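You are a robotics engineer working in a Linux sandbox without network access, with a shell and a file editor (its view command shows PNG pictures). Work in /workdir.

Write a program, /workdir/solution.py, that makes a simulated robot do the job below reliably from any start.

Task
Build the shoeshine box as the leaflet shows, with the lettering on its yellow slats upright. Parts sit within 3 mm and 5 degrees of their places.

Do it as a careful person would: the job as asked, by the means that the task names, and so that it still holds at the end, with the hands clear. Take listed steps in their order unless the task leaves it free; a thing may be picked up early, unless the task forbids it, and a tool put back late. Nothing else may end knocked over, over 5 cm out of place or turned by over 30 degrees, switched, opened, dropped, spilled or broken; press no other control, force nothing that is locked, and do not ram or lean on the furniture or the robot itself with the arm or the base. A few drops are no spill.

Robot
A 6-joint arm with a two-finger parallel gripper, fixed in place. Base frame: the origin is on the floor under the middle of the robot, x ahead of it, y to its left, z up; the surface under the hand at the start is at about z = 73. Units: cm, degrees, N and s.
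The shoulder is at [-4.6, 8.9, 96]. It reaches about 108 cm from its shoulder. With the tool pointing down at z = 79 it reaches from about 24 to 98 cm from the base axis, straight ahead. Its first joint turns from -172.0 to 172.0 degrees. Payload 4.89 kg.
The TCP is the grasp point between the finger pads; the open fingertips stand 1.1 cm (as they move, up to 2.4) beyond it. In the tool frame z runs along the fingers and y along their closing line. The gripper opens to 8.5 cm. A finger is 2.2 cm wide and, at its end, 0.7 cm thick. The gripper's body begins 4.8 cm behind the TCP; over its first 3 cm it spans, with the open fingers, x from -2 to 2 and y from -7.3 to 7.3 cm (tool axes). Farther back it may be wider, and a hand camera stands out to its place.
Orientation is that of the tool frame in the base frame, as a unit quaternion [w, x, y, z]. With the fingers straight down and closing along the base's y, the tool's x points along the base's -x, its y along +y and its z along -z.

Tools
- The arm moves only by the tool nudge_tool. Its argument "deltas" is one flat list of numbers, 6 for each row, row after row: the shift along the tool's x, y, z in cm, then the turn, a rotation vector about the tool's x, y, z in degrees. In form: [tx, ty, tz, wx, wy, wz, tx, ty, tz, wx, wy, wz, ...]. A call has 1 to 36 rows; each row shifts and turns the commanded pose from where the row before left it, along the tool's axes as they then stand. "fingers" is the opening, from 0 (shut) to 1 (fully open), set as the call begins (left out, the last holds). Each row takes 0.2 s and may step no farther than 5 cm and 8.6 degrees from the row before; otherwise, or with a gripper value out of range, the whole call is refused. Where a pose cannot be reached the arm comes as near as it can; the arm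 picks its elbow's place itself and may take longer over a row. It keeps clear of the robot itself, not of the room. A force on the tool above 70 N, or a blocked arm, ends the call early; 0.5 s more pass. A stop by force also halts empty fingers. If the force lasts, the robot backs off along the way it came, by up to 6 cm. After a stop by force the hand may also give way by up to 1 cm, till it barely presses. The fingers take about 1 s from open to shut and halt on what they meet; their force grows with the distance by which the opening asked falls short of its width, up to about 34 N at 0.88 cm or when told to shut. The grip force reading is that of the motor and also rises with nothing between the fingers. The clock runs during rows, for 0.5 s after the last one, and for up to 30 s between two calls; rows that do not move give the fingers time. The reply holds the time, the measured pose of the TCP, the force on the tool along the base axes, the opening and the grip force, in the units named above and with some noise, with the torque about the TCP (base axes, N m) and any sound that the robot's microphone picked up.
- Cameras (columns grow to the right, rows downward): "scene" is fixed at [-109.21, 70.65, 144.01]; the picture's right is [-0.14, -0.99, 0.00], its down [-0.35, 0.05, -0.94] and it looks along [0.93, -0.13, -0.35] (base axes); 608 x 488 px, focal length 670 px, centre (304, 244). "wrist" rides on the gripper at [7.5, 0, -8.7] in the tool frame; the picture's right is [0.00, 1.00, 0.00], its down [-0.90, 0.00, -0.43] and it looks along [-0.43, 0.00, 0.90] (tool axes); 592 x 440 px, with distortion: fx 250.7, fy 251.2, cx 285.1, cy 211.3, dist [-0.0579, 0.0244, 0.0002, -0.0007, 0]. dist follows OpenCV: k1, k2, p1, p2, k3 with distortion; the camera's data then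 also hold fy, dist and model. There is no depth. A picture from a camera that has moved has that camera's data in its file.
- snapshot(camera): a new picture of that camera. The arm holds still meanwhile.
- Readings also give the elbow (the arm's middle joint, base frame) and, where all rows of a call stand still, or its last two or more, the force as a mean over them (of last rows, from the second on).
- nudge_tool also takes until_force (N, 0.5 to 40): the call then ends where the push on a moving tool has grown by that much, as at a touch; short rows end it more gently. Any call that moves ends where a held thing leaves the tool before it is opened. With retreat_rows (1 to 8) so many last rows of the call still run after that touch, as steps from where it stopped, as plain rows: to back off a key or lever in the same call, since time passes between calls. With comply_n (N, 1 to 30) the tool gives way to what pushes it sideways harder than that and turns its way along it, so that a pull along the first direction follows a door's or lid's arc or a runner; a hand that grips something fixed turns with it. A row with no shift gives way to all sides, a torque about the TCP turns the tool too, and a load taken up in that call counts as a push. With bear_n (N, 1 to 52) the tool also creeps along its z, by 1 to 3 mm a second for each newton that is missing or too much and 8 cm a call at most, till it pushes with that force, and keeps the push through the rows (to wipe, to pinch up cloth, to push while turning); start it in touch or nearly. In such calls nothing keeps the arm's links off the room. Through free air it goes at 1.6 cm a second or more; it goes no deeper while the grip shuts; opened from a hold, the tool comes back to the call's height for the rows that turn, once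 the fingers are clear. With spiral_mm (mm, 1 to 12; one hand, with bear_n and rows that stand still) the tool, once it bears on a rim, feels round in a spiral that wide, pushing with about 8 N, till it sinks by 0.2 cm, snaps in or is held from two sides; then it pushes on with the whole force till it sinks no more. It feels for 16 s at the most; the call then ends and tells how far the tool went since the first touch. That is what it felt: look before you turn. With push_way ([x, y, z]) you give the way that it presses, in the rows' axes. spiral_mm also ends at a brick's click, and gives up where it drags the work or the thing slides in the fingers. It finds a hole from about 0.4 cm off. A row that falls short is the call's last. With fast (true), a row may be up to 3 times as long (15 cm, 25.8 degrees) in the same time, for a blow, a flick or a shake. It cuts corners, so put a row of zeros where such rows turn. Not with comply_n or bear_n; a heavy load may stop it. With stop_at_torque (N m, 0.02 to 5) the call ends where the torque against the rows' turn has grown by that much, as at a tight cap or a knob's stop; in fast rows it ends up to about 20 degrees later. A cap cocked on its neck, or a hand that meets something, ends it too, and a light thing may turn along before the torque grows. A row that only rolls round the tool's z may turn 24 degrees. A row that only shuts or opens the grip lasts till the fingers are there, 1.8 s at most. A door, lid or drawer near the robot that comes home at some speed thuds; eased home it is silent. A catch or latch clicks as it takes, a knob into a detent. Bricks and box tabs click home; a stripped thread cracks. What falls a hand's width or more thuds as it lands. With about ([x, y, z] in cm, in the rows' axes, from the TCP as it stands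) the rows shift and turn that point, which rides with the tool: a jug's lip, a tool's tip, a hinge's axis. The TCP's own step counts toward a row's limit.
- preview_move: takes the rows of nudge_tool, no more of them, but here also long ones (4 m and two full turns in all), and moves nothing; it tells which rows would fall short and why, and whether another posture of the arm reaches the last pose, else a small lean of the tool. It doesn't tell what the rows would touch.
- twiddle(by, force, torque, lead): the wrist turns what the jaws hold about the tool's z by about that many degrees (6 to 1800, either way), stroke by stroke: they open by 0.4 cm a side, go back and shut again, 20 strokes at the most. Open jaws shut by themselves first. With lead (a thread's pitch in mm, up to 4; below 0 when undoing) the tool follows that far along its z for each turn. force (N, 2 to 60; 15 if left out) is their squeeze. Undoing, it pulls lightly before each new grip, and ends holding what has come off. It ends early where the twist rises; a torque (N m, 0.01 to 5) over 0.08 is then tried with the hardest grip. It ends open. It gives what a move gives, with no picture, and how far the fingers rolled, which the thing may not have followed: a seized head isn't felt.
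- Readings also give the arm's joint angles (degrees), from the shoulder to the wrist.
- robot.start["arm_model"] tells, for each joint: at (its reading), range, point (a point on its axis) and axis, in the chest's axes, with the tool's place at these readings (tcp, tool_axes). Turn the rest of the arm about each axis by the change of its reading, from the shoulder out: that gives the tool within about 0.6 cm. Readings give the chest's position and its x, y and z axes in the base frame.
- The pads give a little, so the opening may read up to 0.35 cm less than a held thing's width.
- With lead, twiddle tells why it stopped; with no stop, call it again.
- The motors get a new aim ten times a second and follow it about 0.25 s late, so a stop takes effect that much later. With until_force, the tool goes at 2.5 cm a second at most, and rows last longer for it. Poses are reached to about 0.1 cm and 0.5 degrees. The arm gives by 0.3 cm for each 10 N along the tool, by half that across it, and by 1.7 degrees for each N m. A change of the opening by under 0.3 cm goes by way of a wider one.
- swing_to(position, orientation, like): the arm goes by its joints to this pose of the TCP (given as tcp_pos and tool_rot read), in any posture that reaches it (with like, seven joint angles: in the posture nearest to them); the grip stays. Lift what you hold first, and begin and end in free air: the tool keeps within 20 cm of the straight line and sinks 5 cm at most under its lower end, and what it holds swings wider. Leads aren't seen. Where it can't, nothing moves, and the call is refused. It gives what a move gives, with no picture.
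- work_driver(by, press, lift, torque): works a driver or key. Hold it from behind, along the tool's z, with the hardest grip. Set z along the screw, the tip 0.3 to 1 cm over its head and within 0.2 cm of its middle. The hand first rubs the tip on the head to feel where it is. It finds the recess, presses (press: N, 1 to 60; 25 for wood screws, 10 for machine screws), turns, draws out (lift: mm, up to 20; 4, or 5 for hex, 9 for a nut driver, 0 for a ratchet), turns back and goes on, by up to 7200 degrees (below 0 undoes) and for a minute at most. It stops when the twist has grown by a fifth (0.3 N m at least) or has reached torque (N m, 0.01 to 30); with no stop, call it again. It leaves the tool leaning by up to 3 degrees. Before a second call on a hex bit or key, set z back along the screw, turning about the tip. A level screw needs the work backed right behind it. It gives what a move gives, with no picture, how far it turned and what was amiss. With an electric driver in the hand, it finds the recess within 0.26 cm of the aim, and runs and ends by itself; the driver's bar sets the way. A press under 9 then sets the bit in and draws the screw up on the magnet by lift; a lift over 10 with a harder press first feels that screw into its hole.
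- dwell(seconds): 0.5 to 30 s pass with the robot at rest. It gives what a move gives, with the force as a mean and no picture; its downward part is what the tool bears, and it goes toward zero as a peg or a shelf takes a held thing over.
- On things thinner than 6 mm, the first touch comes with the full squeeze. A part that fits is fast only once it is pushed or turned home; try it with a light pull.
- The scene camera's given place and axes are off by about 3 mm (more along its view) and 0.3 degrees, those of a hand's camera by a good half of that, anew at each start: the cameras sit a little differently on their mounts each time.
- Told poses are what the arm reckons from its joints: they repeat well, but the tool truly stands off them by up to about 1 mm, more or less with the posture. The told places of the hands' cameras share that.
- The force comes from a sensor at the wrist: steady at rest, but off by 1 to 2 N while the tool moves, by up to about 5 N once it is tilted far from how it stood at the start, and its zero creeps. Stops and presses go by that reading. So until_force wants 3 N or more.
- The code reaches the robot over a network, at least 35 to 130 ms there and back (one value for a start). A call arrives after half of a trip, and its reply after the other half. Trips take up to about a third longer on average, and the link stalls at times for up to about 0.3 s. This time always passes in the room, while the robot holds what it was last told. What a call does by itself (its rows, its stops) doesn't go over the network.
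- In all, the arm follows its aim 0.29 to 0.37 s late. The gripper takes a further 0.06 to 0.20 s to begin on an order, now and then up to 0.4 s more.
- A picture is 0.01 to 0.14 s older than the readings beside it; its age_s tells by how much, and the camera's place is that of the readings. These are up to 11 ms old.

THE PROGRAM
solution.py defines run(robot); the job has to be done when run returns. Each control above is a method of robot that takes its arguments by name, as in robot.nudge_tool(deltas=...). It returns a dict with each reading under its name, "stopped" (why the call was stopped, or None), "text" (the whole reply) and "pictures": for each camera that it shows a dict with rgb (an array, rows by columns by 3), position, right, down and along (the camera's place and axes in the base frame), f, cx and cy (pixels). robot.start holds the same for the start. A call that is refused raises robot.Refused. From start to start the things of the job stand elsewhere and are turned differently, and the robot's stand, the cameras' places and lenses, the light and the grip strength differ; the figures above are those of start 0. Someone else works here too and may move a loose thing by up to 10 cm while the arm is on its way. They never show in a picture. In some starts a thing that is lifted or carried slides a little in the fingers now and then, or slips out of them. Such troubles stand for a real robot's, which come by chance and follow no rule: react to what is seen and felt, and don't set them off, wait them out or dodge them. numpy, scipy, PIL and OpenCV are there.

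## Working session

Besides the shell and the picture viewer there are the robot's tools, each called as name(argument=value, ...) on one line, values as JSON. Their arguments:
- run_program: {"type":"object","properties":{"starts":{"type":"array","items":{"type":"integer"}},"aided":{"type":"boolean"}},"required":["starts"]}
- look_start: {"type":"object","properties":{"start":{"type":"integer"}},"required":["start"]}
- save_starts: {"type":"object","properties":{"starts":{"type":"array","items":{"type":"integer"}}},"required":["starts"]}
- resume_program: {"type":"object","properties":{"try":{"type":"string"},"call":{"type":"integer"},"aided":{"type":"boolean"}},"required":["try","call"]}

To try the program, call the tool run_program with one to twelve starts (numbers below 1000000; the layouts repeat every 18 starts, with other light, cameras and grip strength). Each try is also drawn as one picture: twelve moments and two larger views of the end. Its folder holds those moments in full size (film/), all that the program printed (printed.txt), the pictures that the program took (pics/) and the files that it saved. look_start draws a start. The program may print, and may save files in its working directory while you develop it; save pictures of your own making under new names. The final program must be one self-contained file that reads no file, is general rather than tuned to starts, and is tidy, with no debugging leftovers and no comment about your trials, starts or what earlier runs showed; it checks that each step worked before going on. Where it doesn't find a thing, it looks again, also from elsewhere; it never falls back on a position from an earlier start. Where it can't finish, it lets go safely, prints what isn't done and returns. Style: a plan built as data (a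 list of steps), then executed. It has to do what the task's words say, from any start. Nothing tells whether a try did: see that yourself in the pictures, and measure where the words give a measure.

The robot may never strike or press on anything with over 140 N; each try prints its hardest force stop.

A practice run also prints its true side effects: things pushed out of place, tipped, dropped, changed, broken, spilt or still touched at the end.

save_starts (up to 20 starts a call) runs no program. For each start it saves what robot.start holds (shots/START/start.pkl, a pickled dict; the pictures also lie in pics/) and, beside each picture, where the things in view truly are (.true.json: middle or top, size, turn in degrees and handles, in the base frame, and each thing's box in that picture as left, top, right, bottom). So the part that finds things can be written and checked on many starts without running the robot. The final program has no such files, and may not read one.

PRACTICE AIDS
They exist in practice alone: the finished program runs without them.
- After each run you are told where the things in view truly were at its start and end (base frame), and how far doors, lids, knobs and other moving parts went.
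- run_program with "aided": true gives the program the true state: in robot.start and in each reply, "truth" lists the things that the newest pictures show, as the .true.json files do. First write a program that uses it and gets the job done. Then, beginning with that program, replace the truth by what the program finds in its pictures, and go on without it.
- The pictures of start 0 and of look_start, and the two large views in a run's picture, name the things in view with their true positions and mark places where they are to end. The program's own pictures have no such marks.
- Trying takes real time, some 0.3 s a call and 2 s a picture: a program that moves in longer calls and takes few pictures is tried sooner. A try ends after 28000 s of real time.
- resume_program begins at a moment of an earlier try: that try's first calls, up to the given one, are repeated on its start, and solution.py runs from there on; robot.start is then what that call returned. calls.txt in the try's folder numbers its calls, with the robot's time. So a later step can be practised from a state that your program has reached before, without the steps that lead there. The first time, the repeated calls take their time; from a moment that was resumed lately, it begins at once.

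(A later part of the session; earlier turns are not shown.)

```bash
cd /workdir && cat src/f_room.py; cat src/h_hand.py
```

```text
# ---------------------------------------------------------------- grips

@dataclass
class Pinch:
    """A way to take a shape: the closing line, the way in, where the fingertips go, the width there,
    how far the pads then reach over the part, and the variations that are allowed."""
    closing: np.ndarray
    way: np.ndarray
    tips: tuple
    width: float
    bite: float
    offsets: tuple = (0,)
    pitches: tuple = (0, 12, -12, 24, -24)
    depths: tuple = (0,)
    rolls: tuple = (0,)
    gaps: tuple = (1.0, 0.6, 0.35)


@dataclass(eq=False)
class Grip:
    """The hand's pose in a part's frame, and the part's pose in the tool frame once the fingers are shut."""
    hand: np.ndarray
    hold: np.ndarray
    width: float
    opening: float
    bite: float
    cost: float


def either(*values):
    return tuple(sign * value for value in values for sign in (1, -1)[:1 + bool(value)])


def tread_pinches(width, height, widest, between_pegs, offsets):
    tilting = dict(pitches=either(0, 12, 24, 36, 48), depths=(0, 0.25, 0.45), rolls=either(0, 8, 18, 30))
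    return ([Pinch(Y, -Z, (widest, 0, 0.2), width, height - 0.2, offsets, **tilting),
             Pinch(Y, Z, (widest, 0, height + 0.1), width, height + 0.1, offsets, **tilting)]
            + [Pinch(Y, s * X, (widest + 0.4 * s, 0, height / 2), width, 3.0, pitches=either(0, 15, 30, 45))
               for s in both(1)]
            + [Pinch(Z, s * Y, (between_pegs, 0, height / 2 + 0.15), height + 0.3, 2.4, depths=(0, 0.7, 1.3),
                     rolls=either(0, 15, 30)) for s in both(1)])


SLAT_PINCHES = ([Pinch(Y, s * Z, (0, 0, 0.5 * s), 0.8, 2.25, (2, -2, 3.2, 1, 4.5, -4.5, 6.5, -6.5, 8.8, -8.8),
                       depths=(0, 0.55, 1.0, 1.5), rolls=either(0, 15)) for s in both(1)]
                + [Pinch(Z, s * Y, (0, 0.25 * s, 0), 3.5, 0.65, either(1.5, 4, 6.5, 8.3, 9.3, 10.1), either(0, 12),
                         (0, 0.15), either(0, 8, 18, 30), (0.6, 0.35)) for s in both(1)])
PINCHES = {
    PANEL: [Pinch(X, -Z, (0, 0, 11.3), 1.2, 3.5, pitches=either(0, 12, 24, 36), depths=(0, 0.8))],
    SLAT: SLAT_PINCHES,
    NOTCHED: SLAT_PINCHES,
    DIVIDER: [Pinch(X, -Z, (0, 0, 5.8), 0.6, 2.4, either(0, 1.5, 2.5, 3.3), either(0, 12, 24, 36), (0, 0.7))],
    TOP: [Pinch(Y, -Z, (0, 0, -0.5), 5.6, 1.2, either(0, 2.2, 4.5, 7, 9.5), depths=(0, 0.4), rolls=either(0, 8, 18, 30))]
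    + [Pinch(Z, s * Y, (0, -0.3 * s, 0), 1.4, 2.5, either(0, 4.5, 9), depths=(0, 1.0), rolls=either(0, 15, 30))
       for s in both(1)],
    SOLE: tread_pinches(5.7, 1.0, -0.35, -0.65, (0,)),
    HEEL: tread_pinches(5.0, 1.6, 0.0, 0.9, either(0, 1))
    + [Pinch(X, s * Z, (0, 0, 0.9 + 0.7 * s), 7.4, 1.4, pitches=either(0, 12, 24, 36, 48), gaps=(0.55,))
       for s in both(1)],
}


@functools.cache
def all_grips(shape):
    """The grips that a shape's pinches allow. An offset is counted away from the hand camera."""
    grips = []
    for pinch in PINCHES[shape]:
        for side, (i, offset), pitch, (j, depth), roll, (k, room) in itertools.product(
                both(1), enumerate(pinch.offsets), pinch.pitches, enumerate(pinch.depths), pinch.rolls,
                enumerate(pinch.gaps)):
            axes = np.transpose([np.cross(side * pinch.closing, pinch.way), side * pinch.closing, pinch.way])
            tips = pose(pinch.tips, axes) @ shift(x=offset, z=-depth - 1.1 * abs(np.sin(np.radians(pitch))))
            back, skew = turn(Y, pitch) @ shift(z=-fingertip(pinch.width)), abs(np.sin(np.radians(roll)))
            wide = pinch.width > 2.5
            stays_askew = wide and abs(roll) > 10
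            hand = tips @ turn(X, roll) @ shift(z=stays_askew * pinch.width / 2 * skew) @ back
            cost = 0.3 * i + abs(pitch) / 10 + 0.8 * j + k + (2 * stays_askew + abs(roll) / 8 if wide else abs(roll) / 2)
            grips.append(Grip(hand, inv(hand if stays_askew else tips @ back), pinch.width,
                              min(8.5, pinch.width + 2 * room + 2 * pinch.bite * skew), pinch.bite - depth, cost))
    return grips


@functools.cache
def tip_corners(width, opening):
    """The corners of the fingertips, shut on a width and at an opening, in the tool frame."""
    return np.vstack([block(both(1.1), either(w / 2, w / 2 + 0.65), [fingertip(w)]) for w in (width, opening)])


def fingertips(tools, grips):
    """Those corners for many grips, each with the tool at a pose of its own."""
    corners = np.array([tip_corners(grip.width, grip.opening) for grip in grips])
    return corners @ tools[:, :3, :3].transpose(0, 2, 1) + tools[:, None, :3, 3]


# ---------------------------------------------------------------- the room

def separation(a, b, limit):
    """The least distance between two things, up to a limit; below zero where they meet."""
    if np.linalg.norm(a.middle - b.middle) > a.shape.radius + b.shape.radius + limit:
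        return limit
    between = inv(b.T) @ a.T
    least = b.shape.nearest(apply(between, a.shape.probes), limit)
    if least < limit:
        least = min(least, a.shape.nearest(apply(inv(between), b.shape.probes), limit))
    return least


def cells(points):
    """Columns and rows of points in a map of the table."""
    return np.clip(np.rint((points[..., :2] - LOW) / CELL), 0, (HIGH - LOW) / CELL).astype(np.int32)


def covered(outlines, border=0.0):
    """A map of the table that marks the convex outlines."""
    grid = np.zeros(cells(HIGH)[::-1] + 1, np.uint8)
    for points in outlines:
        cv2.fillConvexPoly(grid, cv2.convexHull(cells(points)), 1)
    return ndimage.distance_transform_edt(1 - grid) * CELL <= border if grid.any() else grid > 0


def look_up(grid, points):
    index = cells(points)
    return grid[index[..., 1], index[..., 0]]


class Room:
    """What is known of the table, and where the arm, the hand and its load can go on it."""

    def __init__(self, arm):
        self.arm, self.leaflet, self.built = arm, Thing(LEAFLET), {}
        self.parts = [Thing(shape) for shape, (count, _) in STOCK.items() for _ in range(count)]
        self.table = self.racks = covered([])
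        self.bumps = []

    @property
    def things(self):
        return [thing for thing in self.parts + [self.leaflet] if not thing.lost]

    @property
    def floor(self):
        return next(part for part in self.parts if part.shape is FLOOR)

    @property
    def box(self):
        return [self.floor, *self.built.values()]

    @property
    def loose(self):
        box = self.box
        return [part for part in self.parts if part not in box and not part.lost]

    def imagined(self):
        """A copy in which things can be moved in thought."""
        room = copy.copy(self)
        room.parts = [copy.copy(part) for part in self.parts]
        room.built = {step: room.twin(self, part) for step, part in self.built.items()}
        return room

    def twin(self, other, part):
        """This room's counterpart of a part of another."""
        return self.parts[other.parts.index(part)]

    def install(self, step, part):
        part.T, part.lost, self.built[step] = self.floor.T @ step.seat, False, part

    def map_table(self, rack_spots):
        """The table reaches at least as far as the things on it, and racks stand under most parts."""
        self.table = covered([np.vstack([thing.corners for thing in self.things])], 2.0)
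        racked = [part.corners for part in self.loose if part.shape not in (SLAT, NOTCHED) and tilt(part.T) < 18
                  and part.T[2, 3] > TABLE + 0.9 * (part.shape is TOP)]
        self.racks = covered([spot[None] for spot in rack_spots] + racked, 0.5)

    def clearance(self, without):
        """A map of how far it is to the next thing, rack or edge of the table."""
        taken = covered([thing.corners for thing in self.things if thing not in without])
        return ndimage.distance_transform_edt(self.table & ~self.racks & ~taken) * CELL

    def hand_fits(self, tool, width, margin, without=()):
        hand = Thing(hand_shape(width), tool)
        return (hand.corners[:, 2].min() > TABLE + 0.07
                and all(separation(hand, thing, margin) >= margin for thing in self.things if thing not in without))

    def load_fits(self, shape, T, margin, without=()):
        load = Thing(shape, T)
        return all(separation(load, thing, margin) >= margin for thing in self.things if thing not in without)

    def posture(self, tool, without=()):
        """Joint angles for a tool pose at which the arm's links are clear of everything, or None."""
        joints = self.arm.solve(tool)
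        if joints is not None:
            middles, radii = self.arm.body(joints)
            if (middles[:, 2] - radii).min() > TABLE + 3 and all(
                    (thing.distance(middles) > radii + 1.0).all() for thing in self.things if thing not in without):
                return joints

    def passable(self, path, width, margin, held=None, hold=None, without=(), height=-1.0):
        """Whether the hand, with a held thing at a pose in the tool frame, can run along a path."""
        last, without = None, [held, *without]
        for tool in path:
            lowest = apply(tool @ hold, held.shape.corners)[:, 2].min() if held else tool[2, 3] - 2
            if lowest < TABLE + height or not self.hand_fits(tool, width, margin, without):
                return False
            if held and not self.load_fits(held.shape, tool @ hold, 1.4 * margin, without):
                return False
            joints = self.posture(tool, without)
            if joints is None or (last is not None and np.abs(joints - last).max() > 1.0):
                return False
            last = joints
        return True

    def over(self, T, level):
        """The pose at a level above this one, drawn in toward the robot as far as its reach demands."""
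        state = self.arm.polar(T)
        state[2] = max(level, state[2])
        for _ in range(20):
            if self.arm.solve(self.arm.from_polar(state)) is not None:
                break
            state[1] += 1.5 * np.sign(55 - state[1])
        return self.arm.from_polar(state)

    def route(self, A, B, widths, held=None, hold=None):
        """A clear path up from A and round the robot's base, and its last part down to B; each has its opening."""
        arm, (first, last) = self.arm, widths
        distance, angle = gap(A, B)
        if distance < 12 and angle < 30 and all(
                self.passable([A] + arm.line(A, B, 1.5), width, 0.8, held, hold, height=2.5) for width in widths):
            return [], arm.line(A, B)
        movers = [Thing(hand_shape(first), A)] + ([Thing(held.shape, A @ hold)] if held else [])
        beside = [thing for thing in self.things if any(separation(mover, thing, 0.3) < 0.3 for mover in movers)]
        top = max(A[2, 3], B[2, 3])
        for inward, level in itertools.product((None, 55), top + np.arange(0, max(9, 121 - top), 3.0)):
            a, b = self.over(A, level), self.over(B, level)
            stops = [a, b]
            if inward:
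                stops[1:1] = [arm.from_polar(np.r_[p[0], inward, p[2:]]) for p in map(arm.polar, stops)]
            across = [a] + [T for here, there in zip(stops, stops[1:]) for T in arm.arc(here, there)]
            up, down = arm.line(A, a), [b] + arm.line(b, B)
            if (self.passable(across, first, 2.2, held, hold, height=5.0)
                    and self.passable(up, first, 0.1, held, hold, beside) and self.passable(down, last, 0.1, held, hold)):
                return up + across, down
        raise Trouble("there is no clear way")


# ---------------------------------------------------------------- the hand

class Hand:
    """Moves the gripper through the room, and keeps track of what it holds and how."""

    def __init__(self, arm, room):
        self.arm, self.room = arm, room
        self.held = self.grip = None

    def move(self, path, **options):
        """Runs along a path; tells whether its end was reached."""
        arm, held = self.arm, self.held
        arrived = arm.follow(path, **options)
        if held:
            if "left the tool" in arm.stop:
                arm.rest()
            held.T = arm.tool @ self.grip.hold
            if arm.width < 0.25:
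                self.held, held.lost = None, True
                raise Trouble(f"the {held.shape.name} slipped out of the fingers")
            if abs(arm.width - self.grip.width) > 0.8:
                self.grip.width, self.grip.bite = arm.width, 0.0
                raise Trouble(f"the {held.shape.name} turned in the fingers")
        return arrived

    def go(self, T, step=3.0):
        return self.move(self.arm.line(self.arm.aim, T, step) + [T])

    def creep(self, T, step=0.5, force=6.0):
        """Moves in a line till the hand gets there or touches something."""
        return self.move(self.arm.line(self.arm.aim, T, step), until_force=force)

    def open(self, width):
        if abs(min(width, 8.5) - self.arm.width) > 0.2:
            self.move([self.arm.aim], fingers=min(1.0, width / 8.5))

    def travel(self, T, opening=8.5):
        """Goes to a pose by a clear way, and feels its way down to it."""
        arm = self.arm
        load = (self.held, self.grip.hold) if self.held else ()
        across, down = self.room.route(arm.aim, T, (arm.width, arm.width if load else opening), *load)
        if not self.move(across):
            raise Trouble("the arm was stopped on its way")
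        if not load:
            self.open(opening)
        if not self.move(down + [T], until_force=9.0):
            raise Trouble("the hand met something on its way")
        arm.trim()

    def align(self, T, point):
        """Brings a point that rides with the tool to where it is at the pose T, as seen from above."""
        arm = self.arm
        arrived = self.move(arm.line(arm.aim, T, 0.5) + [T], until_force=6.0)
        for _ in range(3):
            miss = apply(T, point) - apply(arm.tool, point)
            if arrived and np.linalg.norm(miss[:2]) > 0.05:
                self.move([pose(0.8 * miss) @ arm.aim] * 2)
        return arrived

    def press(self, goal):
        """Lowers the tool to a pose and pushes there; gives how far above it the tool stays."""
        arm = self.arm
        self.move([arm.aim] * 3)
        idle, push = arm.force[2], 0.0
        for _ in range(14):
            above = arm.aim[2, 3] - goal[2, 3]
            if above > 0.4 and push < 3:
                self.creep(raised(arm.aim, -above - 0.2), 0.2, 9.0)
                self.move([arm.aim] * 3)
            else:
                deeper = raised(arm.aim, -0.25)
                self.move(arm.line(arm.aim, deeper, 0.1) + [deeper] * 3)
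            push = arm.force[2] - idle
            if push > 10 or arm.tool[2, 3] < goal[2, 3] - 1.0:
                break
        return arm.tool[2, 3] - goal[2, 3]

    def close_on(self, thing, grip):
        """Shuts the fingers on a thing that lies between them."""
        arm = self.arm
        arm.follow([arm.aim], fingers=0.0)
        arm.rest()
        if not -0.85 < arm.width - grip.width < 0.5 or arm.width < 0.25:
            self.open(grip.opening)
            raise Trouble(f"the fingers missed the {thing.shape.name}")
        miss = inv(arm.tool) @ thing.T @ grip.hand
        self.held = thing
        self.grip = replace(grip, hold=shift(x=miss[0, 3], z=miss[2, 3]) @ grip.hold, width=arm.width,
                            bite=grip.bite - miss[2, 3])

    def release(self, spread=0.9):
        """Opens the fingers and draws them back."""
        self.held = None
        self.open(self.arm.width + spread)
        self.back_off()

    def back_off(self):
        arm = self.arm
        for T in (arm.aim @ shift(z=-6), arm.aim @ shift(z=-4), raised(arm.aim, 3)):
            if arm.solve(T) is not None:
                self.go(T, 1.5)
                break
```

```bash
cd /workdir && cat src/g_plan.py
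```

```text
# ---------------------------------------------------------------- the plan

@dataclass(eq=False)
class Step:
    """One part of the box: where it sits on the floor board, the parts that guide it there,
    and the poses by which it comes to that seat."""
    name: str
    shape: Shape
    seat: np.ndarray
    guides: tuple
    way: list


def dropped(depth):
    return [shift(z=depth + 0.4)]


def threaded(depth):
    """A slat dips one end past a panel's edge and leans on that panel, so that the other end has room."""
    dip = turn(Y, 4)
    return [shift(-0.4, 0, depth + 1.4) @ dip, shift(-0.4, 0, depth) @ dip, shift(0.25, 0, depth) @ dip,
            shift(0.25, 0, depth - 0.75), shift(0, 0, depth - 0.9)]


DECK = shift(z=0.8)
PLAN = [
    Step("first end panel", PANEL, DECK @ shift(x=-SLOT_X), (FLOOR,), dropped(1.3)),
    Step("second end panel", PANEL, DECK @ shift(x=SLOT_X) @ turn(Z, 180), (FLOOR,), dropped(1.3)),
    Step("first yellow slat", SLAT, DECK @ shift(0, -GROOVE_Y, 1.75), (FLOOR, PANEL), threaded(9.5)),
    Step("second yellow slat", SLAT, DECK @ shift(0, GROOVE_Y, 1.75), (FLOOR, PANEL), threaded(9.5)),
    Step("first notched slat", NOTCHED, DECK @ shift(0, -GROOVE_Y, 5.25), (FLOOR, PANEL), threaded(6.0)),
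    Step("second notched slat", NOTCHED, DECK @ shift(0, GROOVE_Y, 5.25), (FLOOR, PANEL), threaded(6.0)),
    Step("first divider", DIVIDER, DECK @ shift(x=-NOTCH_X), (NOTCHED,), dropped(7.0)),
    Step("second divider", DIVIDER, DECK @ shift(x=NOTCH_X), (NOTCHED,), dropped(7.0)),
    Step("third divider", DIVIDER, DECK, (NOTCHED,), dropped(7.0)),
    Step("top board", TOP, DECK @ shift(z=14.2), (PANEL,), dropped(1.3)),
    Step("heel tread", HEEL, DECK @ shift(-6.7, 0, 14.9), (TOP,), dropped(1.0)),
    Step("sole tread", SOLE, DECK @ shift(6.45, 0, 14.9), (TOP,), dropped(1.0)),
]

# A flat slat is leaned on an edge of the floor board and pushed upright against it. An edge's y points outward.
LEDGES = [turn(Z, side) @ shift(along, out, 0.8) for along in either(0, 3, 6)
          for side, out in ((0, 8.2), (180, 8.2), (90, 13.5), (270, 13.5))]
LEANING = shift(z=0.08) @ turn(X, 65) @ shift(0, 0.4, -1.15)
LEANED = turn(X, 54) @ shift(0, 0.4, -1.15)
STOOD_UP = shift(0, 0.45, 0.15)
PUSH_OPENING = 7.0
PUSH = [hand_pose((0, out, height - 1.6 + fingertip(PUSH_OPENING)), -90)
        for out, height in ((5.0, 6.0), (5.0, 0.45), (2.0, 0.14))]

HOVER = 2.6
PLAIN, FAIR, ANY = 7.0, 11.0, 100.0  # how awkward a grip may be


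@dataclass
class Job:
    """Taking a thing by a grip and bringing it to a goal: its seat in a step, a ledge or a free spot."""
    thing: Thing
    grip: Grip
    goal: np.ndarray = None
    step: Step = None
    ledge: np.ndarray = None


def in_seat(room, step, part):
    seat = room.floor.T @ step.seat
    return (part.shape is step.shape and np.linalg.norm(part.middle - apply(seat, part.shape.middle)) < 0.3
            and any(gap(part.T @ flip, seat)[1] < 4.5 for flip in part.shape.flips))


def rate_grips(room, thing):
    """How awkward each grip is for a thing where it lies; endless where the table forbids it."""
    grips = all_grips(thing.shape)
    tools = thing.T @ np.array([grip.hand for grip in grips])
    tips, slants = fingertips(tools, grips), np.degrees(np.arccos(np.clip(-tools[:, 2, 2], -1, 1)))
    costs = np.array([grip.cost for grip in grips]) + slants / 20
    costs += 4 * np.sqrt((look_up(room.racks, tips) & (tips[..., 2] < TABLE + 0.8)).mean(1))
    for bump in room.bumps:
        costs += 4 * ((np.linalg.norm(tips[..., :2] - bump[:2], axis=2) < 1.5) & (tips[..., 2] < bump[2] + 0.2)).any(1)
    return np.where((slants < 52) & (tips[..., 2].min(1) > TABLE + 0.1), costs, np.inf)


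def can_lift(room, thing):
    return all(room.load_fits(thing.shape, raised(thing.T, height), -0.3, [thing]) for height in (0.7, 1.4, 2.2, 3, 5))


def can_take(room, thing, grip):
    tool = thing.T @ grip.hand
    return (all(room.hand_fits(tool @ shift(z=-back), grip.opening, 0.15) for back in (0, 1.5, 3, 5, 8))
            and all(room.hand_fits(raised(tool, up), grip.width, 0.1, [thing]) for up in (0, 3, 6))
            and all(room.posture(T) is not None for T in (tool, tool @ shift(z=-5), raised(tool, 3.5))))


def can_leave(room, thing, tool, width, margin=0.2):
    """Whether the hand can bring a thing down to a tool pose, open there and draw back."""
    return (slant(tool) < 52
            and all(room.hand_fits(T, width + 0.8, margin, [thing])
                    for T in (tool, tool @ shift(z=-3), tool @ shift(z=-6), raised(tool, 3)))
            and all(room.posture(T, [thing]) is not None for T in (tool, tool @ shift(z=-6), raised(tool, 4))))


def can_seat(room, step, thing, hold, width):
    seat = room.floor.T @ step.seat
    return (can_leave(room, thing, seat @ inv(hold), width)
            and room.passable([raised(seat @ step.way[0], up) @ inv(hold) for up in (0, HOVER)], width, 0.05,
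                              thing, hold, room.box))


def usable_grips(room, thing, limit, costs=None):
    """The grips by which the hand can take a thing, the plainest first."""
    if can_lift(room, thing):
        costs = rate_grips(room, thing) if costs is None else costs
        for i in np.argsort(costs, kind="stable")[:np.count_nonzero(costs < limit)]:
            if can_take(room, thing, all_grips(thing.shape)[i]):
                yield all_grips(thing.shape)[i]


def insertion(room, step, limit):
    """A job that takes a part straight to its seat. Those nearest to the box go first, before it hems them in."""
    seat = room.floor.T @ step.seat
    guides = [part for part in room.box if part.shape in (FLOOR, PANEL, *step.guides)]
    for thing in sorted(room.loose, key=lambda part: room.floor.distance(part.corners).min()):
        if thing.shape is step.shape and all(room.load_fits(step.shape, raised(seat, up), -0.1, guides + [thing])
                                             for up in np.arange(0, step.way[0][2, 3] + HOVER, 0.7)):
            upright = np.array([grip.hold[2, 2] < -0.6 for grip in all_grips(thing.shape)])
            for grip in usable_grips(room, thing, limit, np.where(upright, rate_grips(room, thing), np.inf)):
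                if any(can_seat(room, step, thing, grip.hold @ flip, grip.width) for flip in step.shape.flips):
                    return Job(thing, grip, step=step)


def standing_up(room, slat, limit):
    """A job that leans a flat slat on an edge of the floor board."""
    flat = np.array([grip.width > 2.5 for grip in all_grips(slat.shape)])
    grips = list(itertools.islice(usable_grips(room, slat, limit, np.where(flat, rate_grips(room, slat), np.inf)), 40))
    needed = np.vstack([block(np.linspace(-10.4, 10.4, 22), (1.2, 2.2, 3.2), [0]),
                        block(either(3.8), (4.0, 5.0, 6.1), [0])])
    free = room.clearance([slat, *room.box])
    ledges = [room.floor.T @ ledge for ledge in LEDGES]
    for ledge in sorted(ledges, key=lambda T: (look_up(free, apply(T, needed)) < 0.7).sum()) if grips else []:
        later = room.imagined()
        later.twin(room, slat).T = ledge @ STOOD_UP
        if (look_up(room.racks, apply(ledge, needed)).mean() < 0.04
                and room.load_fits(slat.shape, ledge @ LEANING, 0.3, [slat, *room.box])
                and room.passable([ledge @ T for T in PUSH], PUSH_OPENING, 0.3, without=[slat])
                and next(usable_grips(later, later.twin(room, slat), limit), None)):
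            for grip, flip in itertools.product(grips, slat.shape.flips):
                goal = ledge @ LEANING @ flip
                if can_leave(room, slat, goal @ inv(grip.hold), grip.width - 0.1, 0.1):
                    return Job(slat, grip, goal, ledge=ledge)


def topple(shape, up):
    """The way up, in its own frame, in which a shape comes to rest."""
    centre = np.average([solid.mean(0) for solid in shape.solids], 0, [hull.volume for hull in shape.hulls])
    nudges = 0.02 * unit(block(either(0, 1), either(0, 1), either(0, 1)))
    while True:
        trials = unit(up + nudges)
        heights = ((centre - shape.corners) @ trials.T).max(0)
        if heights.min() > heights[0] - 1e-4:
            return up
        up = trials[heights.argmin()]


@functools.cache
def ways_up(shape):
    """The ways up in which a shape may be set down, and for each the one that it ends in."""
    starts = [turn(axis, degrees)[:3, 2] for axis in (X, Y) for degrees in range(0, 360, 10)]
    ends = [topple(shape, up) for up in starts]
    return np.array(starts + ends), np.array(ends + ends)


def on_table(shape, up):
    """The pose of a shape that touches the table with a way up, with its middle over the origin."""
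    T = pose(rotation=Rotation.align_vectors([Z], [up])[0].as_matrix())
    return pose([*-apply(T, shape.middle)[:2], TABLE - apply(T, shape.corners)[:, 2].min()]) @ T


def free_spots(room, thing, attitude):
    """Places and turns on the table that leave room around a shape's footprint, the best first."""
    free = room.clearance([thing])
    centres = block(np.arange(LOW[0], HIGH[0], 1.5), np.arange(LOW[1], HIGH[1], 1.5), [0])
    centres = centres[(look_up(free, centres) > 1.5) & (np.abs(np.hypot(*(centres[:, :2] - room.arm.base).T) - 61) < 24)]
    outline, spots = apply(attitude, thing.shape.probes[::3]), []
    for yaw in range(0, 360, 15):
        least = look_up(free, centres[:, None] + apply(turn(Z, yaw), outline)).min(1)
        twist = gap(turn(Z, yaw) @ attitude, thing.T)[1]
        scores = np.minimum(least, 4.5) - 0.02 * np.linalg.norm(centres - thing.middle * (1, 1, 0), axis=1) - twist / 200
        spots += [(scores[i], pose(centres[i]) @ turn(Z, yaw)) for i in np.argsort(-scores)[:60:4] if least[i] > 1.0]
    return [T for _, T in sorted(spots, key=lambda spot: -spot[0])]


def rate_set_downs(thing, grips):
    """For each grip and each way up: how poor a way that is to set the thing down, and how far it would drop."""
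    starts, ends = ways_up(thing.shape)
    tools = np.array([inv(grip.hold) for grip in grips])
    slants = np.degrees(np.arccos(np.clip(-tools[:, :3, 2] @ starts.T, -1, 1)))
    drops = np.maximum(0, (thing.shape.corners @ starts.T).min(0) + 0.1 - (fingertips(tools, grips) @ starts.T).min(1))
    tilts = np.degrees(np.arccos(np.clip(np.abs(ends[:, 2]) if thing.shape is TOP else ends[:, 2], -1, 1)))
    costs = tilts / 4 + 3 * np.linalg.norm(starts - ends, axis=1) + slants / 20 + 5 * drops
    return np.where(slants < 50, costs, np.inf), drops, tilts


def parking(room, thing, grip):
    """A pose on the free table at which a grip can leave a thing, as near to upright as may be."""
    shape, (starts, ends) = thing.shape, ways_up(thing.shape)
    (costs,), (drops,), tilts = rate_set_downs(thing, [grip])
    best = costs.argmin()
    start = raised(on_table(shape, starts[best]), drops[best])
    end = pose(rotation=Rotation.align_vectors([Z], [start[:3, :3] @ ends[best]])[0].as_matrix()) @ start
    end = raised(end, TABLE - apply(end, shape.corners)[:, 2].min())
    finished = room.imagined()
    finished.parts += [Thing(step.shape, room.floor.T @ step.seat) for step in PLAN if step not in room.built]
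    later = finished.twin(room, thing)
    for spot in free_spots(room, thing, start)[:120]:
        later.T = spot @ end
        if (can_leave(room, thing, spot @ start @ inv(grip.hold), grip.width, 0.6)
                and next(usable_grips(finished, later, 3.0 + 2 * (tilts[best] > 10)), None)):
            return spot @ start


def setting_down(room, thing, limit):
    """A job that puts a thing on the free table. After two such moves, only one that rights it is of use."""
    costs, (ends, drops, tilts) = rate_grips(room, thing), rate_set_downs(thing, all_grips(thing.shape))
    idle = (thing.moves > 1) & (tilts > np.degrees(np.arccos(np.clip(thing.T[2, 2], -1, 1))) - 20)
    costs = np.where(costs < limit, costs + np.where(idle | (drops > 1.2), np.inf, ends).min(1), np.inf)
    for grip in itertools.islice(usable_grips(room, thing, np.inf, costs), 4):
        if (goal := parking(room, thing, grip)) is not None:
            return Job(thing, grip, goal)


def improvement(room, thing, limit):
    """A job that leaves a thing easier to take."""
    flat = thing.shape in (SLAT, NOTCHED) and tilt(thing.T) > 40
    return flat and standing_up(room, thing, limit) or setting_down(room, thing, limit)


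def remedy(room, future, step, limit):
    """A job that can be done now for a step that could not be done plainly as the room will be by then."""
    def without(where, part):
        emptier = where.imagined()
        emptier.twin(room, part).lost = True
        return emptier

    left = [room.twin(future, part) for part in future.loose]
    wanted = [part for part in left if part.shape is step.shape]
    neighbours = [part for part in left if any(separation(part, other, 5.0) < 5.0
                                               for other in wanted + [room.floor] if other is not part)]
    for part in neighbours:
        if insertion(without(future, part), step, PLAIN) and (job := improvement(room, part, limit)):
            return job
    for part in wanted:
        if job := improvement(room, part, limit):
            return job
    for part, neighbour in itertools.product(wanted, room.loose):
        if part is not neighbour and separation(part, neighbour, 5.0) < 5.0:
            emptier = without(room, neighbour)
            if improvement(emptier, emptier.twin(room, part), limit) and (job := improvement(room, neighbour, limit)):
                return job


def next_job(room, step):
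    """What to do next for a step. Parts that later steps could not get at are seen to first."""
    future = room.imagined()
    for later in PLAN[PLAN.index(step):]:
        spare = [part for part in future.loose if part.shape is later.shape]
        if later not in room.built and spare:
            job = insertion(future, later, PLAIN)
            if job is None and (chore := remedy(room, future, later, FAIR)):
                return chore
            future.install(later, job.thing if job else spare[0])
    job = insertion(room, step, PLAIN) or insertion(room, step, ANY) or remedy(room, room, step, ANY)
    if job is None:
        raise Trouble("no part can be taken to its seat")
    return job
```

```bash
cd /workdir && cat src/i_eyes.py src/j_work.py
```

```text
# ---------------------------------------------------------------- the eyes

# Where the hand camera looks at the whole table from: bearing, radius and roll against the bearing.
SURVEYS = [[(15, 52, 0), (40, 52, 0), (65, 52, 0), (90, 54, 0), (95, 76, -90), (77, 76, -90), (59, 76, -90),
            (41, 76, -90), (23, 70, -90), (30, 66, 110), (62, 72, 110)],
           [(100, 62, 70), (78, 82, 45), (52, 82, 45), (26, 80, 45), (5, 58, 70), (25, 44, -130), (50, 44, -130),
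            (75, 50, -130)]]

# The agreement with a picture that a part has at least when it is where it is thought to be.
SURE = {PANEL: 0.3, SOLE: 0.35, HEEL: 0.35, FLOOR: 0.35, TOP: 0.45, SLAT: 0.5, NOTCHED: 0.5, DIVIDER: 0.5}


def level(floor, doubt):
    """The belief that the floor board lies flat on the table, about where it is."""
    return (pose([*floor.T[:2, 3], TABLE + 0.8]) @ turn(Z, heading(floor.T[:3, 0])),
            certainty((doubt, doubt, 0.02), (0.1, 0.1, 5 * doubt)))


class Eyes:
    """Keeps what is known of the room in step with the pictures."""

    def __init__(self, robot, hand):
        self.robot, self.hand, self.arm, self.room = robot, hand, hand.arm, hand.room
        self.cameras = {"wrist": Camera(), "scene": Camera()}

    def look(self, camera="wrist"):
        picture = self.robot.snapshot(camera=camera)["pictures"][camera]
        return View(picture, self.cameras[camera], self.arm.tool, self.arm.width, self.arm.body(self.arm.joints))

    def look_twice(self):
        return [self.look(), self.look("scene")]

    def tour(self, poses):
        """Views from as many of the poses as the arm can get to."""
        arm, hand, views = self.arm, self.hand, []
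        load = (hand.held, hand.grip.hold) if hand.held else ()
        hang = arm.tool[2, 3] - hand.held.corners[:, 2].min() if load else 0.0
        for wish in poses:
            for T in [self.room.over(wish, wish[2, 3] + hang + extra) for extra in (0, 5, 10)]:
                if self.room.passable([T], arm.width if load else 8.5, 2.2, *load):
                    across, down = self.room.route(arm.aim, T, (arm.width, arm.width if load else 8.5), *load)
                    if not hand.move(across + down + [T]):
                        raise Trouble("the arm was stopped on its way")
                    if not load:
                        hand.open(8.5)
                    views.append(self.look())
                    break
        return views

    def sweep(self, stations):
        return self.tour([self.arm.from_polar([bearing, radius, TABLE + 31, 0, 0, 0, bearing + roll])
                          for bearing, radius, roll in stations])

    def circle(self, point, radius=6.0, height=22.0):
        """Views of a point from four sides."""
        swing = self.arm.swing(hand_pose(point, 0))
        rolls = np.array([-135, -45, 45, 135]) * (-1 if self.arm.polar(self.arm.aim)[6] > swing else 1)
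        return self.tour([pose([*point[:2], TABLE + height]) @ turn(Z, swing + roll) @ shift(x=-radius) @ DOWN
                          for roll in rolls])

    def survey(self):
        """Finds all things, and learns how the cameras sit and where the table is free."""
        room, wrist, scene, views = self.room, self.cameras["wrist"], self.cameras["scene"], []
        for stations in SURVEYS:
            if len(room.things) <= len(room.parts):
                views += self.sweep(stations)
                white_balance(wrist, views)
                cloud = Cloud(views)
                for shape, (_, usual) in STOCK.items():
                    self.recognise(shape, usual + (tumbled(shape, (0, 1.5)) if stations is SURVEYS[1] else []),
                                   cloud, views, 0.3)
                if room.leaflet.lost and room.things:
                    room.leaflet = find_leaflet(cloud, room.things) or room.leaflet
        if room.floor.lost:
            raise Trouble("the floor board is not to be found")
        parts = room.loose + [room.floor]
        beliefs = {wrist: (np.eye(4), certainty(0.3, 0.2)), room.floor: level(room.floor, 10.0)}
        fit(parts, views, room.things, (3, 2, 1.5, 1.5), beliefs, [wrist])
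        room.map_table(find_racks(views, room.things))
        view = self.look("scene")
        white_balance(scene, [view])
        beliefs = {part: (part.T, certainty(0.02, 0.1)) for part in parts} | {scene: (np.eye(4), certainty(0.5, 0.4))}
        fit(parts, [view], room.things, (12, 9, 6, 4, 3, 2, 1.5), beliefs, [scene])

    def recognise(self, shape, attitudes, cloud, views, least):
        """Gives the lost parts of a shape the poses at which the views show such parts."""
        room = self.room
        lost = [part for part in room.parts if part.lost and part.shape is shape and part not in room.built.values()]
        for part, found in zip(lost, find(shape, len(lost), attitudes, cloud, views, room.things, least) if lost else []):
            part.T, part.lost = max((found.T @ flip for flip in shape.flips), key=lambda T: round(T[2, 2], 1)), False

    def rating(self, thing, views, others, enough=25):
        """The best agreement in any view that shows enough of a thing; None if no view does."""
        return max((value for value, count in (agreement(thing, [view], others) for view in views) if count >= enough),
                   default=None)

    def confirm(self, thing, views, doubt=0.15):
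        """Brings a thing's pose up to date; it counts as lost unless the views show it there."""
        fit([thing], views, self.room.things, (6, 4, 2.5, 1.5), {thing: (thing.T, certainty(doubt, 8 * doubt))})
        if (self.rating(thing, views, self.room.things, 15) or 0.0) < SURE[thing.shape] / (1 + thing.doubts / 2):
            thing.lost, thing.doubts = True, thing.doubts + 1
            raise Trouble(f"the {thing.shape.name} is not where it was")

    def check_loose(self, views, point, reach):
        """Follows the loose things near a point and marks those that are gone; tells whether all kept still."""
        still = True
        for thing in self.room.loose:
            if thing is not self.hand.held and thing.distance([point])[0] < reach:
                trial, others = Thing(thing.shape, thing.T), [other for other in self.room.things if other is not thing]
                before = self.rating(trial, views, others, 45)
                if before is not None and before < 1.3 * SURE[thing.shape]:
                    fit([trial], views, others, (8, 6, 4, 2.5, 1.5), {trial: (thing.T, certainty(0.4, 4.0))})
                    after = self.rating(trial, views, others) or 0.0
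                    if after > max(1.3 * before, SURE[thing.shape]):
                        still, thing.T = still and gap(thing.T, trial.T)[0] < 0.3, trial.T
                    elif max(before, after) < 0.6 * SURE[thing.shape] / (1 + thing.doubts):
                        still, thing.lost, thing.doubts = False, True, thing.doubts + 1
        return still

    def fit_box(self, views, move=np.eye(4), doubt=0.15):
        """Where the views show the box, starting from a move of it, and how well they bear that out."""
        box = [Thing(part.shape, move @ part.T) for part in self.room.box]
        others = [thing for thing in self.room.things if thing not in self.room.box]
        reaches = [reach for reach in (12, 9, 6, 4, 2.5, 1.5) if reach < 45 * doubt]
        fit(box, views, others, reaches, {box[0]: level(box[0], doubt)}, rigid=True)
        values, counts = np.transpose([agreement(part, views, others + box) for part in box])
        return values @ counts / max(1, counts.sum()), counts.sum(), box[0].T

    def put_box(self, T):
        self.room.floor.T, self.room.floor.lost = T, False
        for step, part in self.room.built.items():
            self.room.install(step, part)

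    def check_box(self, views):
        """Follows the box; tells whether it is about where it was."""
        for doubt in (0.15, 0.6):
            value, count, T = self.fit_box(views, doubt=doubt)
            if count < 40:
                return not self.room.floor.lost
            if value > 0.42 / (1 + self.room.floor.doubts / 2):
                self.put_box(T)
                return True
        self.room.floor.lost = True
        return False

    def find_box(self, views, cloud):
        """Finds a box that was moved, by an end panel or else by its floor board."""
        room = self.room
        marks = [part for part in room.box if part.shape is PANEL] or [room.floor]
        others = [thing for thing in room.things if thing not in room.box]
        moves = [found.T @ flip @ inv(mark.T) for mark in marks for flip in mark.shape.flips
                 for found in find(mark.shape, len(marks), STOCK[mark.shape][1], cloud, views, others, 0.2)]
        results = [self.fit_box(views, move, 0.5) for move in [np.eye(4)] + moves]
        value, _, T = max(results, key=lambda result: result[0] - gap(result[2], room.floor.T)[1] / 3000)
        if value > 0.3:
            room.floor.doubts += room.floor.lost and gap(T, room.floor.T)[0] < 0.2
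            self.put_box(T)

    def review(self, views, point, reach, least):
        """Checks all that lies near a point against the views, and searches them for what is lost."""
        room = self.room
        low, high = np.maximum(LOW, point[:2] - reach), np.minimum(HIGH, point[:2] + reach)
        if not self.check_box(views) or np.linalg.norm((room.floor.middle - point)[:2]) < 12:
            self.find_box(views, Cloud(views, low, high))
        self.check_loose(views, point, reach)
        heights = [part.corners[:, 2].max() - TABLE for part in room.box if part.distance([point])[0] < reach / 2]
        for shape in dict.fromkeys(part.shape for part in room.parts if part.lost and part is not room.floor):
            alike = [thing for thing in room.things if thing.shape.colours[0] == shape.colours[0]]
            cloud = Cloud(views, low, high, alike)
            self.recognise(shape, STOCK[shape][1], cloud, views, max(least, 0.7))
            self.recognise(shape, STOCK[shape][1] + tumbled(shape, np.arange(0, max(heights + [0]) + 2, 1.6)),
                           cloud, views, least)

    def search(self, shape, point=None):
        """Looks round a point and round each lost part's last place, then at the whole table if need be."""
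        def lost():
            return [part for part in self.room.parts
                    if part.lost and (part.shape in (shape, FLOOR) or part.doubts < 4 and part.T is not None)]

        views, places = [], [] if point is None else [point]
        for place in places + [part.middle for part in lost() if part.T is not None]:
            if place is point or lost() and all(np.linalg.norm((place - other)[:2]) > 7 for other in places):
                places.append(place)
                views += self.circle(place)
                self.review(views[-4:], place, 23.0, 0.45)
        for stations in SURVEYS:
            if lost():
                views += self.sweep(stations)
                self.review(views, np.r_[(LOW + HIGH) / 2, TABLE], 75.0, 0.3)
        for part in lost():
            part.doubts += 2
        for part in lost():
            if part.shape in (shape, FLOOR) and not any(other.shape is part.shape for other in self.room.loose):
                raise Trouble(f"the {part.shape.name} is not to be found")

    def check_load(self, views):
        """Finds how the held part lies in the fingers by now."""
        held, grip, tool = self.hand.held, self.hand.grip, self.arm.tool
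        wide, tips = grip.width > 2.5, shift(z=fingertip(grip.width))
        weight = certainty((0.3, 0.07 if wide else 0.04, 0.3), (1.2, 2.0, 2.0) if wide else (0.3, 2.0, 0.3), tool[:3, :3])
        slides = [shift(z=z) for z in np.arange(0, max(grip.bite, 0) + 0.4, 0.7)]
        twists = [turn(Y, degrees) for degrees in either(8, 16, 28)] + [shift(x=x) for x in either(1.2, 2.5)]
        twists += [turn(X, degrees) for degrees in either(9, 18, 28)] * wide
        quality, T = 0.0, tool @ grip.hold
        for changes in (slides, [slide @ twist for slide in slides[::2] for twist in twists]):
            if quality < 1.35 * SURE[held.shape]:
                starts = [tool @ tips @ change @ inv(tips) @ grip.hold for change in changes]
                value = best_fit(held, views, self.room.things, starts, weight)
                if value > max(0.2, quality + 0.08):
                    quality, T = value, held.T
        held.T, hold = T, inv(tool) @ T
        grip.bite -= (inv(tips) @ hold @ inv(grip.hold) @ tips)[2, 3]
        grip.hold = hold

    def seat(self, step, views):
        """Where a step's seat is, going by the parts that guide the new one into it."""
        room = self.room
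        guides = [part for part in room.box if part.shape in step.guides]
        trials = [Thing(part.shape, part.T) for part in guides]
        fit(trials, views, [thing for thing in room.things if thing not in guides], (2.5, 1.5),
            {trials[0]: (trials[0].T, certainty((0.08, 0.08, 0.03), (0.1, 0.1, 0.4)))}, rigid=True)
        return trials[0].T @ inv(guides[0].T) @ room.floor.T @ step.seat

    def sits(self, step, part, views):
        """Whether the views show a part in its seat. The part gets the pose at which they show it."""
        seat = self.room.floor.T @ step.seat
        part.T = seat
        views = [view for view in views if agreement(part, [view], self.room.things)[1] > 12]
        best_fit(part, views or [self.look()], self.room.things, [raised(seat, up) for up in (0, 0.7, 1.4)],
                 certainty(0.2, 2.0), 0.08)
        return (in_seat(self.room, step, part)
                and (self.rating(part, views, self.room.things, 15) or 0.0) > 0.8 * SURE[part.shape])


# ---------------------------------------------------------------- the work

class Workshop:
    """Carries out the steps of the plan, and puts right what goes wrong."""

    def __init__(self, robot):
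        self.arm = Arm(robot)
        self.room = Room(self.arm)
        self.hand = Hand(self.arm, self.room)
        self.eyes = Eyes(robot, self.hand)
        self.origin = None

    def approach(self, thing, grip):
        """Brings the open fingers to just before a thing, looking at it twice on the way."""
        room, hand, eyes = self.room, self.hand, self.eyes
        tool = thing.T @ grip.hand
        perches = [tool @ shift(z=-11), room.over(tool @ shift(z=-5), tool[2, 3] + 10), tool @ shift(z=-5)]
        perch, opening = next(((T, opening) for opening in (8.5, grip.opening) for T in perches
                               if room.passable([T], opening, 0.5)), (perches[-1], grip.opening))
        hand.travel(perch, opening)
        views = [eyes.look()]
        eyes.confirm(thing, views)
        if not eyes.check_loose(views, thing.middle, 8.0) or gap(tool, thing.T @ grip.hand)[0] > 0.4:
            raise Trouble(f"things have shifted about the {thing.shape.name}")
        hand.open(grip.opening)
        hand.go(thing.T @ grip.hand @ shift(z=-5))
        eyes.confirm(thing, [eyes.look()], 0.08)

    def pick(self, thing, grip):
        arm, hand = self.arm, self.hand
        self.approach(thing, grip)
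        tool = thing.T @ grip.hand
        tool = raised(tool, max(0.0, TABLE + 0.1 - fingertips(tool[None], [grip])[..., 2].min()))
        if not (hand.creep(tool @ shift(z=-0.9)) and hand.creep(tool, 0.2, 4.0)):
            hand.go(arm.aim @ shift(z=-0.1))
        try:
            if -(inv(tool) @ arm.tool)[2, 3] > min(0.6 * grip.bite, grip.bite - 0.22):
                raise Trouble(f"the fingers met something beside the {thing.shape.name}")
            hand.close_on(thing, grip)
        except Trouble:
            self.room.bumps += [*apply(arm.tool, block([0], both(grip.opening / 2 + 0.3), [fingertip(grip.opening)]))]
            raise
        self.origin, bite = thing.T, hand.grip.bite
        hand.go(next(T for T in (raised(arm.aim, up) for up in (6, 4.5, 3.5, 0)) if arm.solve(T) is not None), 1.0)
        self.eyes.check_load(self.eyes.look_twice())
        if hand.grip.bite < 0.5 * bite - 0.1:
            raise Trouble(f"the {thing.shape.name} slid in the fingers")

    def lower(self, goal, beyond=0.3):
        """Brings the held part down to a pose, till it touches."""
        hand, thing = self.hand, self.hand.held
        tool = goal @ inv(hand.grip.hold)
        if not 0 < (self.arm.aim - tool)[2, 3] < 7 or gap(tool, raised(self.arm.aim, (tool - self.arm.aim)[2, 3]))[0] > 1:
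            hand.travel(raised(tool, 3.5))
            self.eyes.check_load(self.eyes.look_twice())
            tool = goal @ inv(hand.grip.hold)
        tool = raised(tool, max(0.0, TABLE + 0.1 - fingertips(tool[None], [hand.grip])[..., 2].min()))
        if not self.room.hand_fits(tool, hand.grip.width + 0.6, 0.0, [thing]) or self.room.posture(tool, [thing]) is None:
            raise Trouble(f"the hand has no room to set the {thing.shape.name} down")
        above = pose([*tool[:2, 3], self.arm.aim[2, 3]], tool[:3, :3])
        if not (hand.align(above, apply(hand.grip.hold, thing.shape.middle))
                and hand.creep(raised(self.arm.aim, (tool - above)[2, 3] + 0.7))
                and hand.creep(raised(self.arm.aim, -0.7 - beyond), 0.1, 3.0)):
            hand.go(raised(self.arm.aim, 0.05))

    def set_down(self, goal):
        """Leaves the held part at a pose, or where it comes to rest from there."""
        thing = self.hand.held
        self.lower(goal)
        self.hand.release()
        thing.T, thing.moves = goal, thing.moves + 1
        try:
            self.eyes.confirm(thing, [self.eyes.look()], 0.25)
        except Trouble:
            thing.doubts = 0

    def stand_up(self, goal, ledge):
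        """Leans the held slat on a ledge and pushes its foot in, till it stands upright."""
        room, hand, eyes, slat = self.room, self.hand, self.eyes, self.hand.held
        ledge, goal = inv(room.floor.T) @ ledge, inv(room.floor.T) @ goal
        self.hover(goal, 3.0)
        self.lower(room.floor.T @ goal, 0.0)
        hand.release(0.7)
        slat.T = room.floor.T @ ledge @ LEANED
        hand.travel(room.floor.T @ ledge @ PUSH[0], PUSH_OPENING)
        views = [eyes.look()]
        eyes.check_box(views)
        eyes.confirm(slat, views, 0.4)
        before, behind, pushed = (room.floor.T @ ledge @ T for T in PUSH)
        if not hand.creep(behind, force=4.0):
            room.racks |= covered([apply(behind, block(both(1.1), both(4.0), [0]))])
            raise Trouble("the fingers met something beside the floor board")
        hand.creep(pushed, 0.15, 5.0)
        hand.go(self.arm.aim @ shift(x=1.0, z=-0.2), 0.3)
        hand.go(before)
        slat.T = room.floor.T @ ledge @ STOOD_UP
        eyes.confirm(slat, [eyes.look()], 0.25)

    def hover(self, goal, height):
        """Holds the part above a pose on the box, and measures both; gives the views."""
        room, hand, eyes = self.room, self.hand, self.eyes
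        for _ in range(3):
            tool = raised(room.floor.T @ goal, height) @ inv(hand.grip.hold)
            hand.travel(tool)
            views = eyes.look_twice()
            eyes.check_load(views)
            if not eyes.check_box(views[:1]):
                eyes.search(FLOOR)
            elif gap(tool, raised(room.floor.T @ goal, height) @ inv(hand.grip.hold))[0] < 1.5:
                return views
        raise Trouble("the box and the part do not keep still")

    def insert(self, step):
        """Brings the held part into its seat and lets go of it."""
        arm, room, hand, eyes, part = self.arm, self.room, self.hand, self.eyes, self.hand.held
        for attempt, offset in enumerate([(0, 0)] * 3 + [(0.17, 0), (-0.17, 0), (0, 0.17), (0, -0.17)]):
            if attempt == 2:
                eyes.search(FLOOR, room.floor.middle)
            flip = next((flip for flip in part.shape.flips
                         if can_seat(room, step, part, hand.grip.hold @ flip, hand.grip.width - 0.2)), None)
            if flip is None:
                raise Trouble(f"the {part.shape.name} cannot reach its seat as it is held")
            hand.grip.hold, self.origin = hand.grip.hold @ flip, self.origin @ flip
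            views = self.hover(step.seat @ step.way[0], HOVER)
            seat = eyes.seat(step, views[:1]) @ shift(*offset)
            entry, *way, goal = (seat @ T @ inv(hand.grip.hold) for T in step.way + [np.eye(4)])
            if hand.align(entry, apply(hand.grip.hold, [0, 0, part.shape.corners[:, 2].min()])):
                fix = arm.aim @ inv(entry)
                if all(hand.creep(fix @ T, 0.25, 12.0) for T in way):
                    height = hand.press(goal)
                    hand.go(raised(arm.aim, 0.3))
                    if -0.6 < height < 0.25 or eyes.sits(step, part, eyes.look_twice()):
                        break
            hand.go(raised(arm.aim, max(0.0, (entry - arm.aim)[2, 3]) + 1.0), 0.5)
        else:
            raise Trouble(f"the {part.shape.name} does not go into its seat")
        hand.release()
        part.T = seat
        views = eyes.look_twice()
        eyes.check_box(views[:1])
        if not (eyes.sits(step, part, views) or eyes.sits(step, part, eyes.circle(part.middle, 9.0, 25.0))):
            part.lost = True
            raise Trouble(f"the {part.shape.name} does not sit in its place")
        room.install(step, part)

    def do(self, job):
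        self.pick(job.thing, job.grip)
        if job.step:
            self.insert(job.step)
        elif job.ledge is not None:
            self.stand_up(job.goal, job.ledge)
        else:
            goal = parking(self.room, job.thing, self.hand.grip)
            self.set_down(job.goal if goal is None else goal)

    def let_go(self):
        """Frees the hand: a held part goes back, or to the free table, or else straight down."""
        arm, room, hand, part = self.arm, self.room, self.hand, self.hand.held
        if not part:
            hand.back_off()
        for choose in (lambda: self.origin, lambda: parking(room, part, hand.grip)):
            try:
                if hand.held and (goal := choose()) is not None:
                    self.set_down(goal)
            except Trouble as trouble:
                note(trouble)
        if hand.held:
            hand.creep(raised(arm.aim, TABLE - part.corners[:, 2].min() - 0.3), 0.3, 4.0)
            part.lost = True
            hand.release()

    def carry_out(self, step):
        """Works till a step is done; tells whether it is."""
        troubles, scene = 0, None
        for _ in range(24):
            if step in self.room.built or troubles > 9:
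                break
            try:
                if scene is not None:
                    self.let_go()
                self.eyes.search(step.shape, scene)
                scene = None
                seated = [part for part in self.room.loose if in_seat(self.room, step, part)]
                if seated:
                    self.room.install(step, seated[0])
                else:
                    self.do(next_job(self.room, step))
            except Trouble as trouble:
                note(f"{step.name}: {trouble}")
                troubles, scene = troubles + 1, self.arm.tool[:3, 3]
        return step in self.room.built

    def inspect(self):
        """Looks at the box from all sides; parts that are not in their places count as loose again."""
        room, eyes = self.room, self.eyes
        views = eyes.circle(room.floor.middle, 13.0, 25.0) + [eyes.look("scene")]
        if not eyes.check_box(views[:-1]):
            eyes.search(FLOOR)
            return False
        for step, part in list(room.built.items()):
            if eyes.sits(step, part, views):
                room.install(step, part)
            else:
                note(f"{step.name}: it is not in its place")
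                part.lost = True
                del room.built[step]
        return len(room.built) == len(PLAN)

    def withdraw(self):
        try:
            if self.hand.held or self.arm.tool[2, 3] < TABLE + 20:
                self.let_go()
            self.hand.travel(self.room.over(self.arm.home, TABLE + 32))
        except Trouble as trouble:
            note(trouble)


def run(robot):
    shop = Workshop(robot)
    try:
        shop.eyes.survey()
        for _ in range(3):
            if not all(shop.carry_out(step) for step in PLAN) or shop.inspect():
                break
    except Trouble as trouble:
        note(trouble)
    shop.withdraw()
    undone = [step.name for step in PLAN if step not in shop.room.built]
    note("Not done: " + ", ".join(undone) if undone else "The shoeshine box is built.")
```

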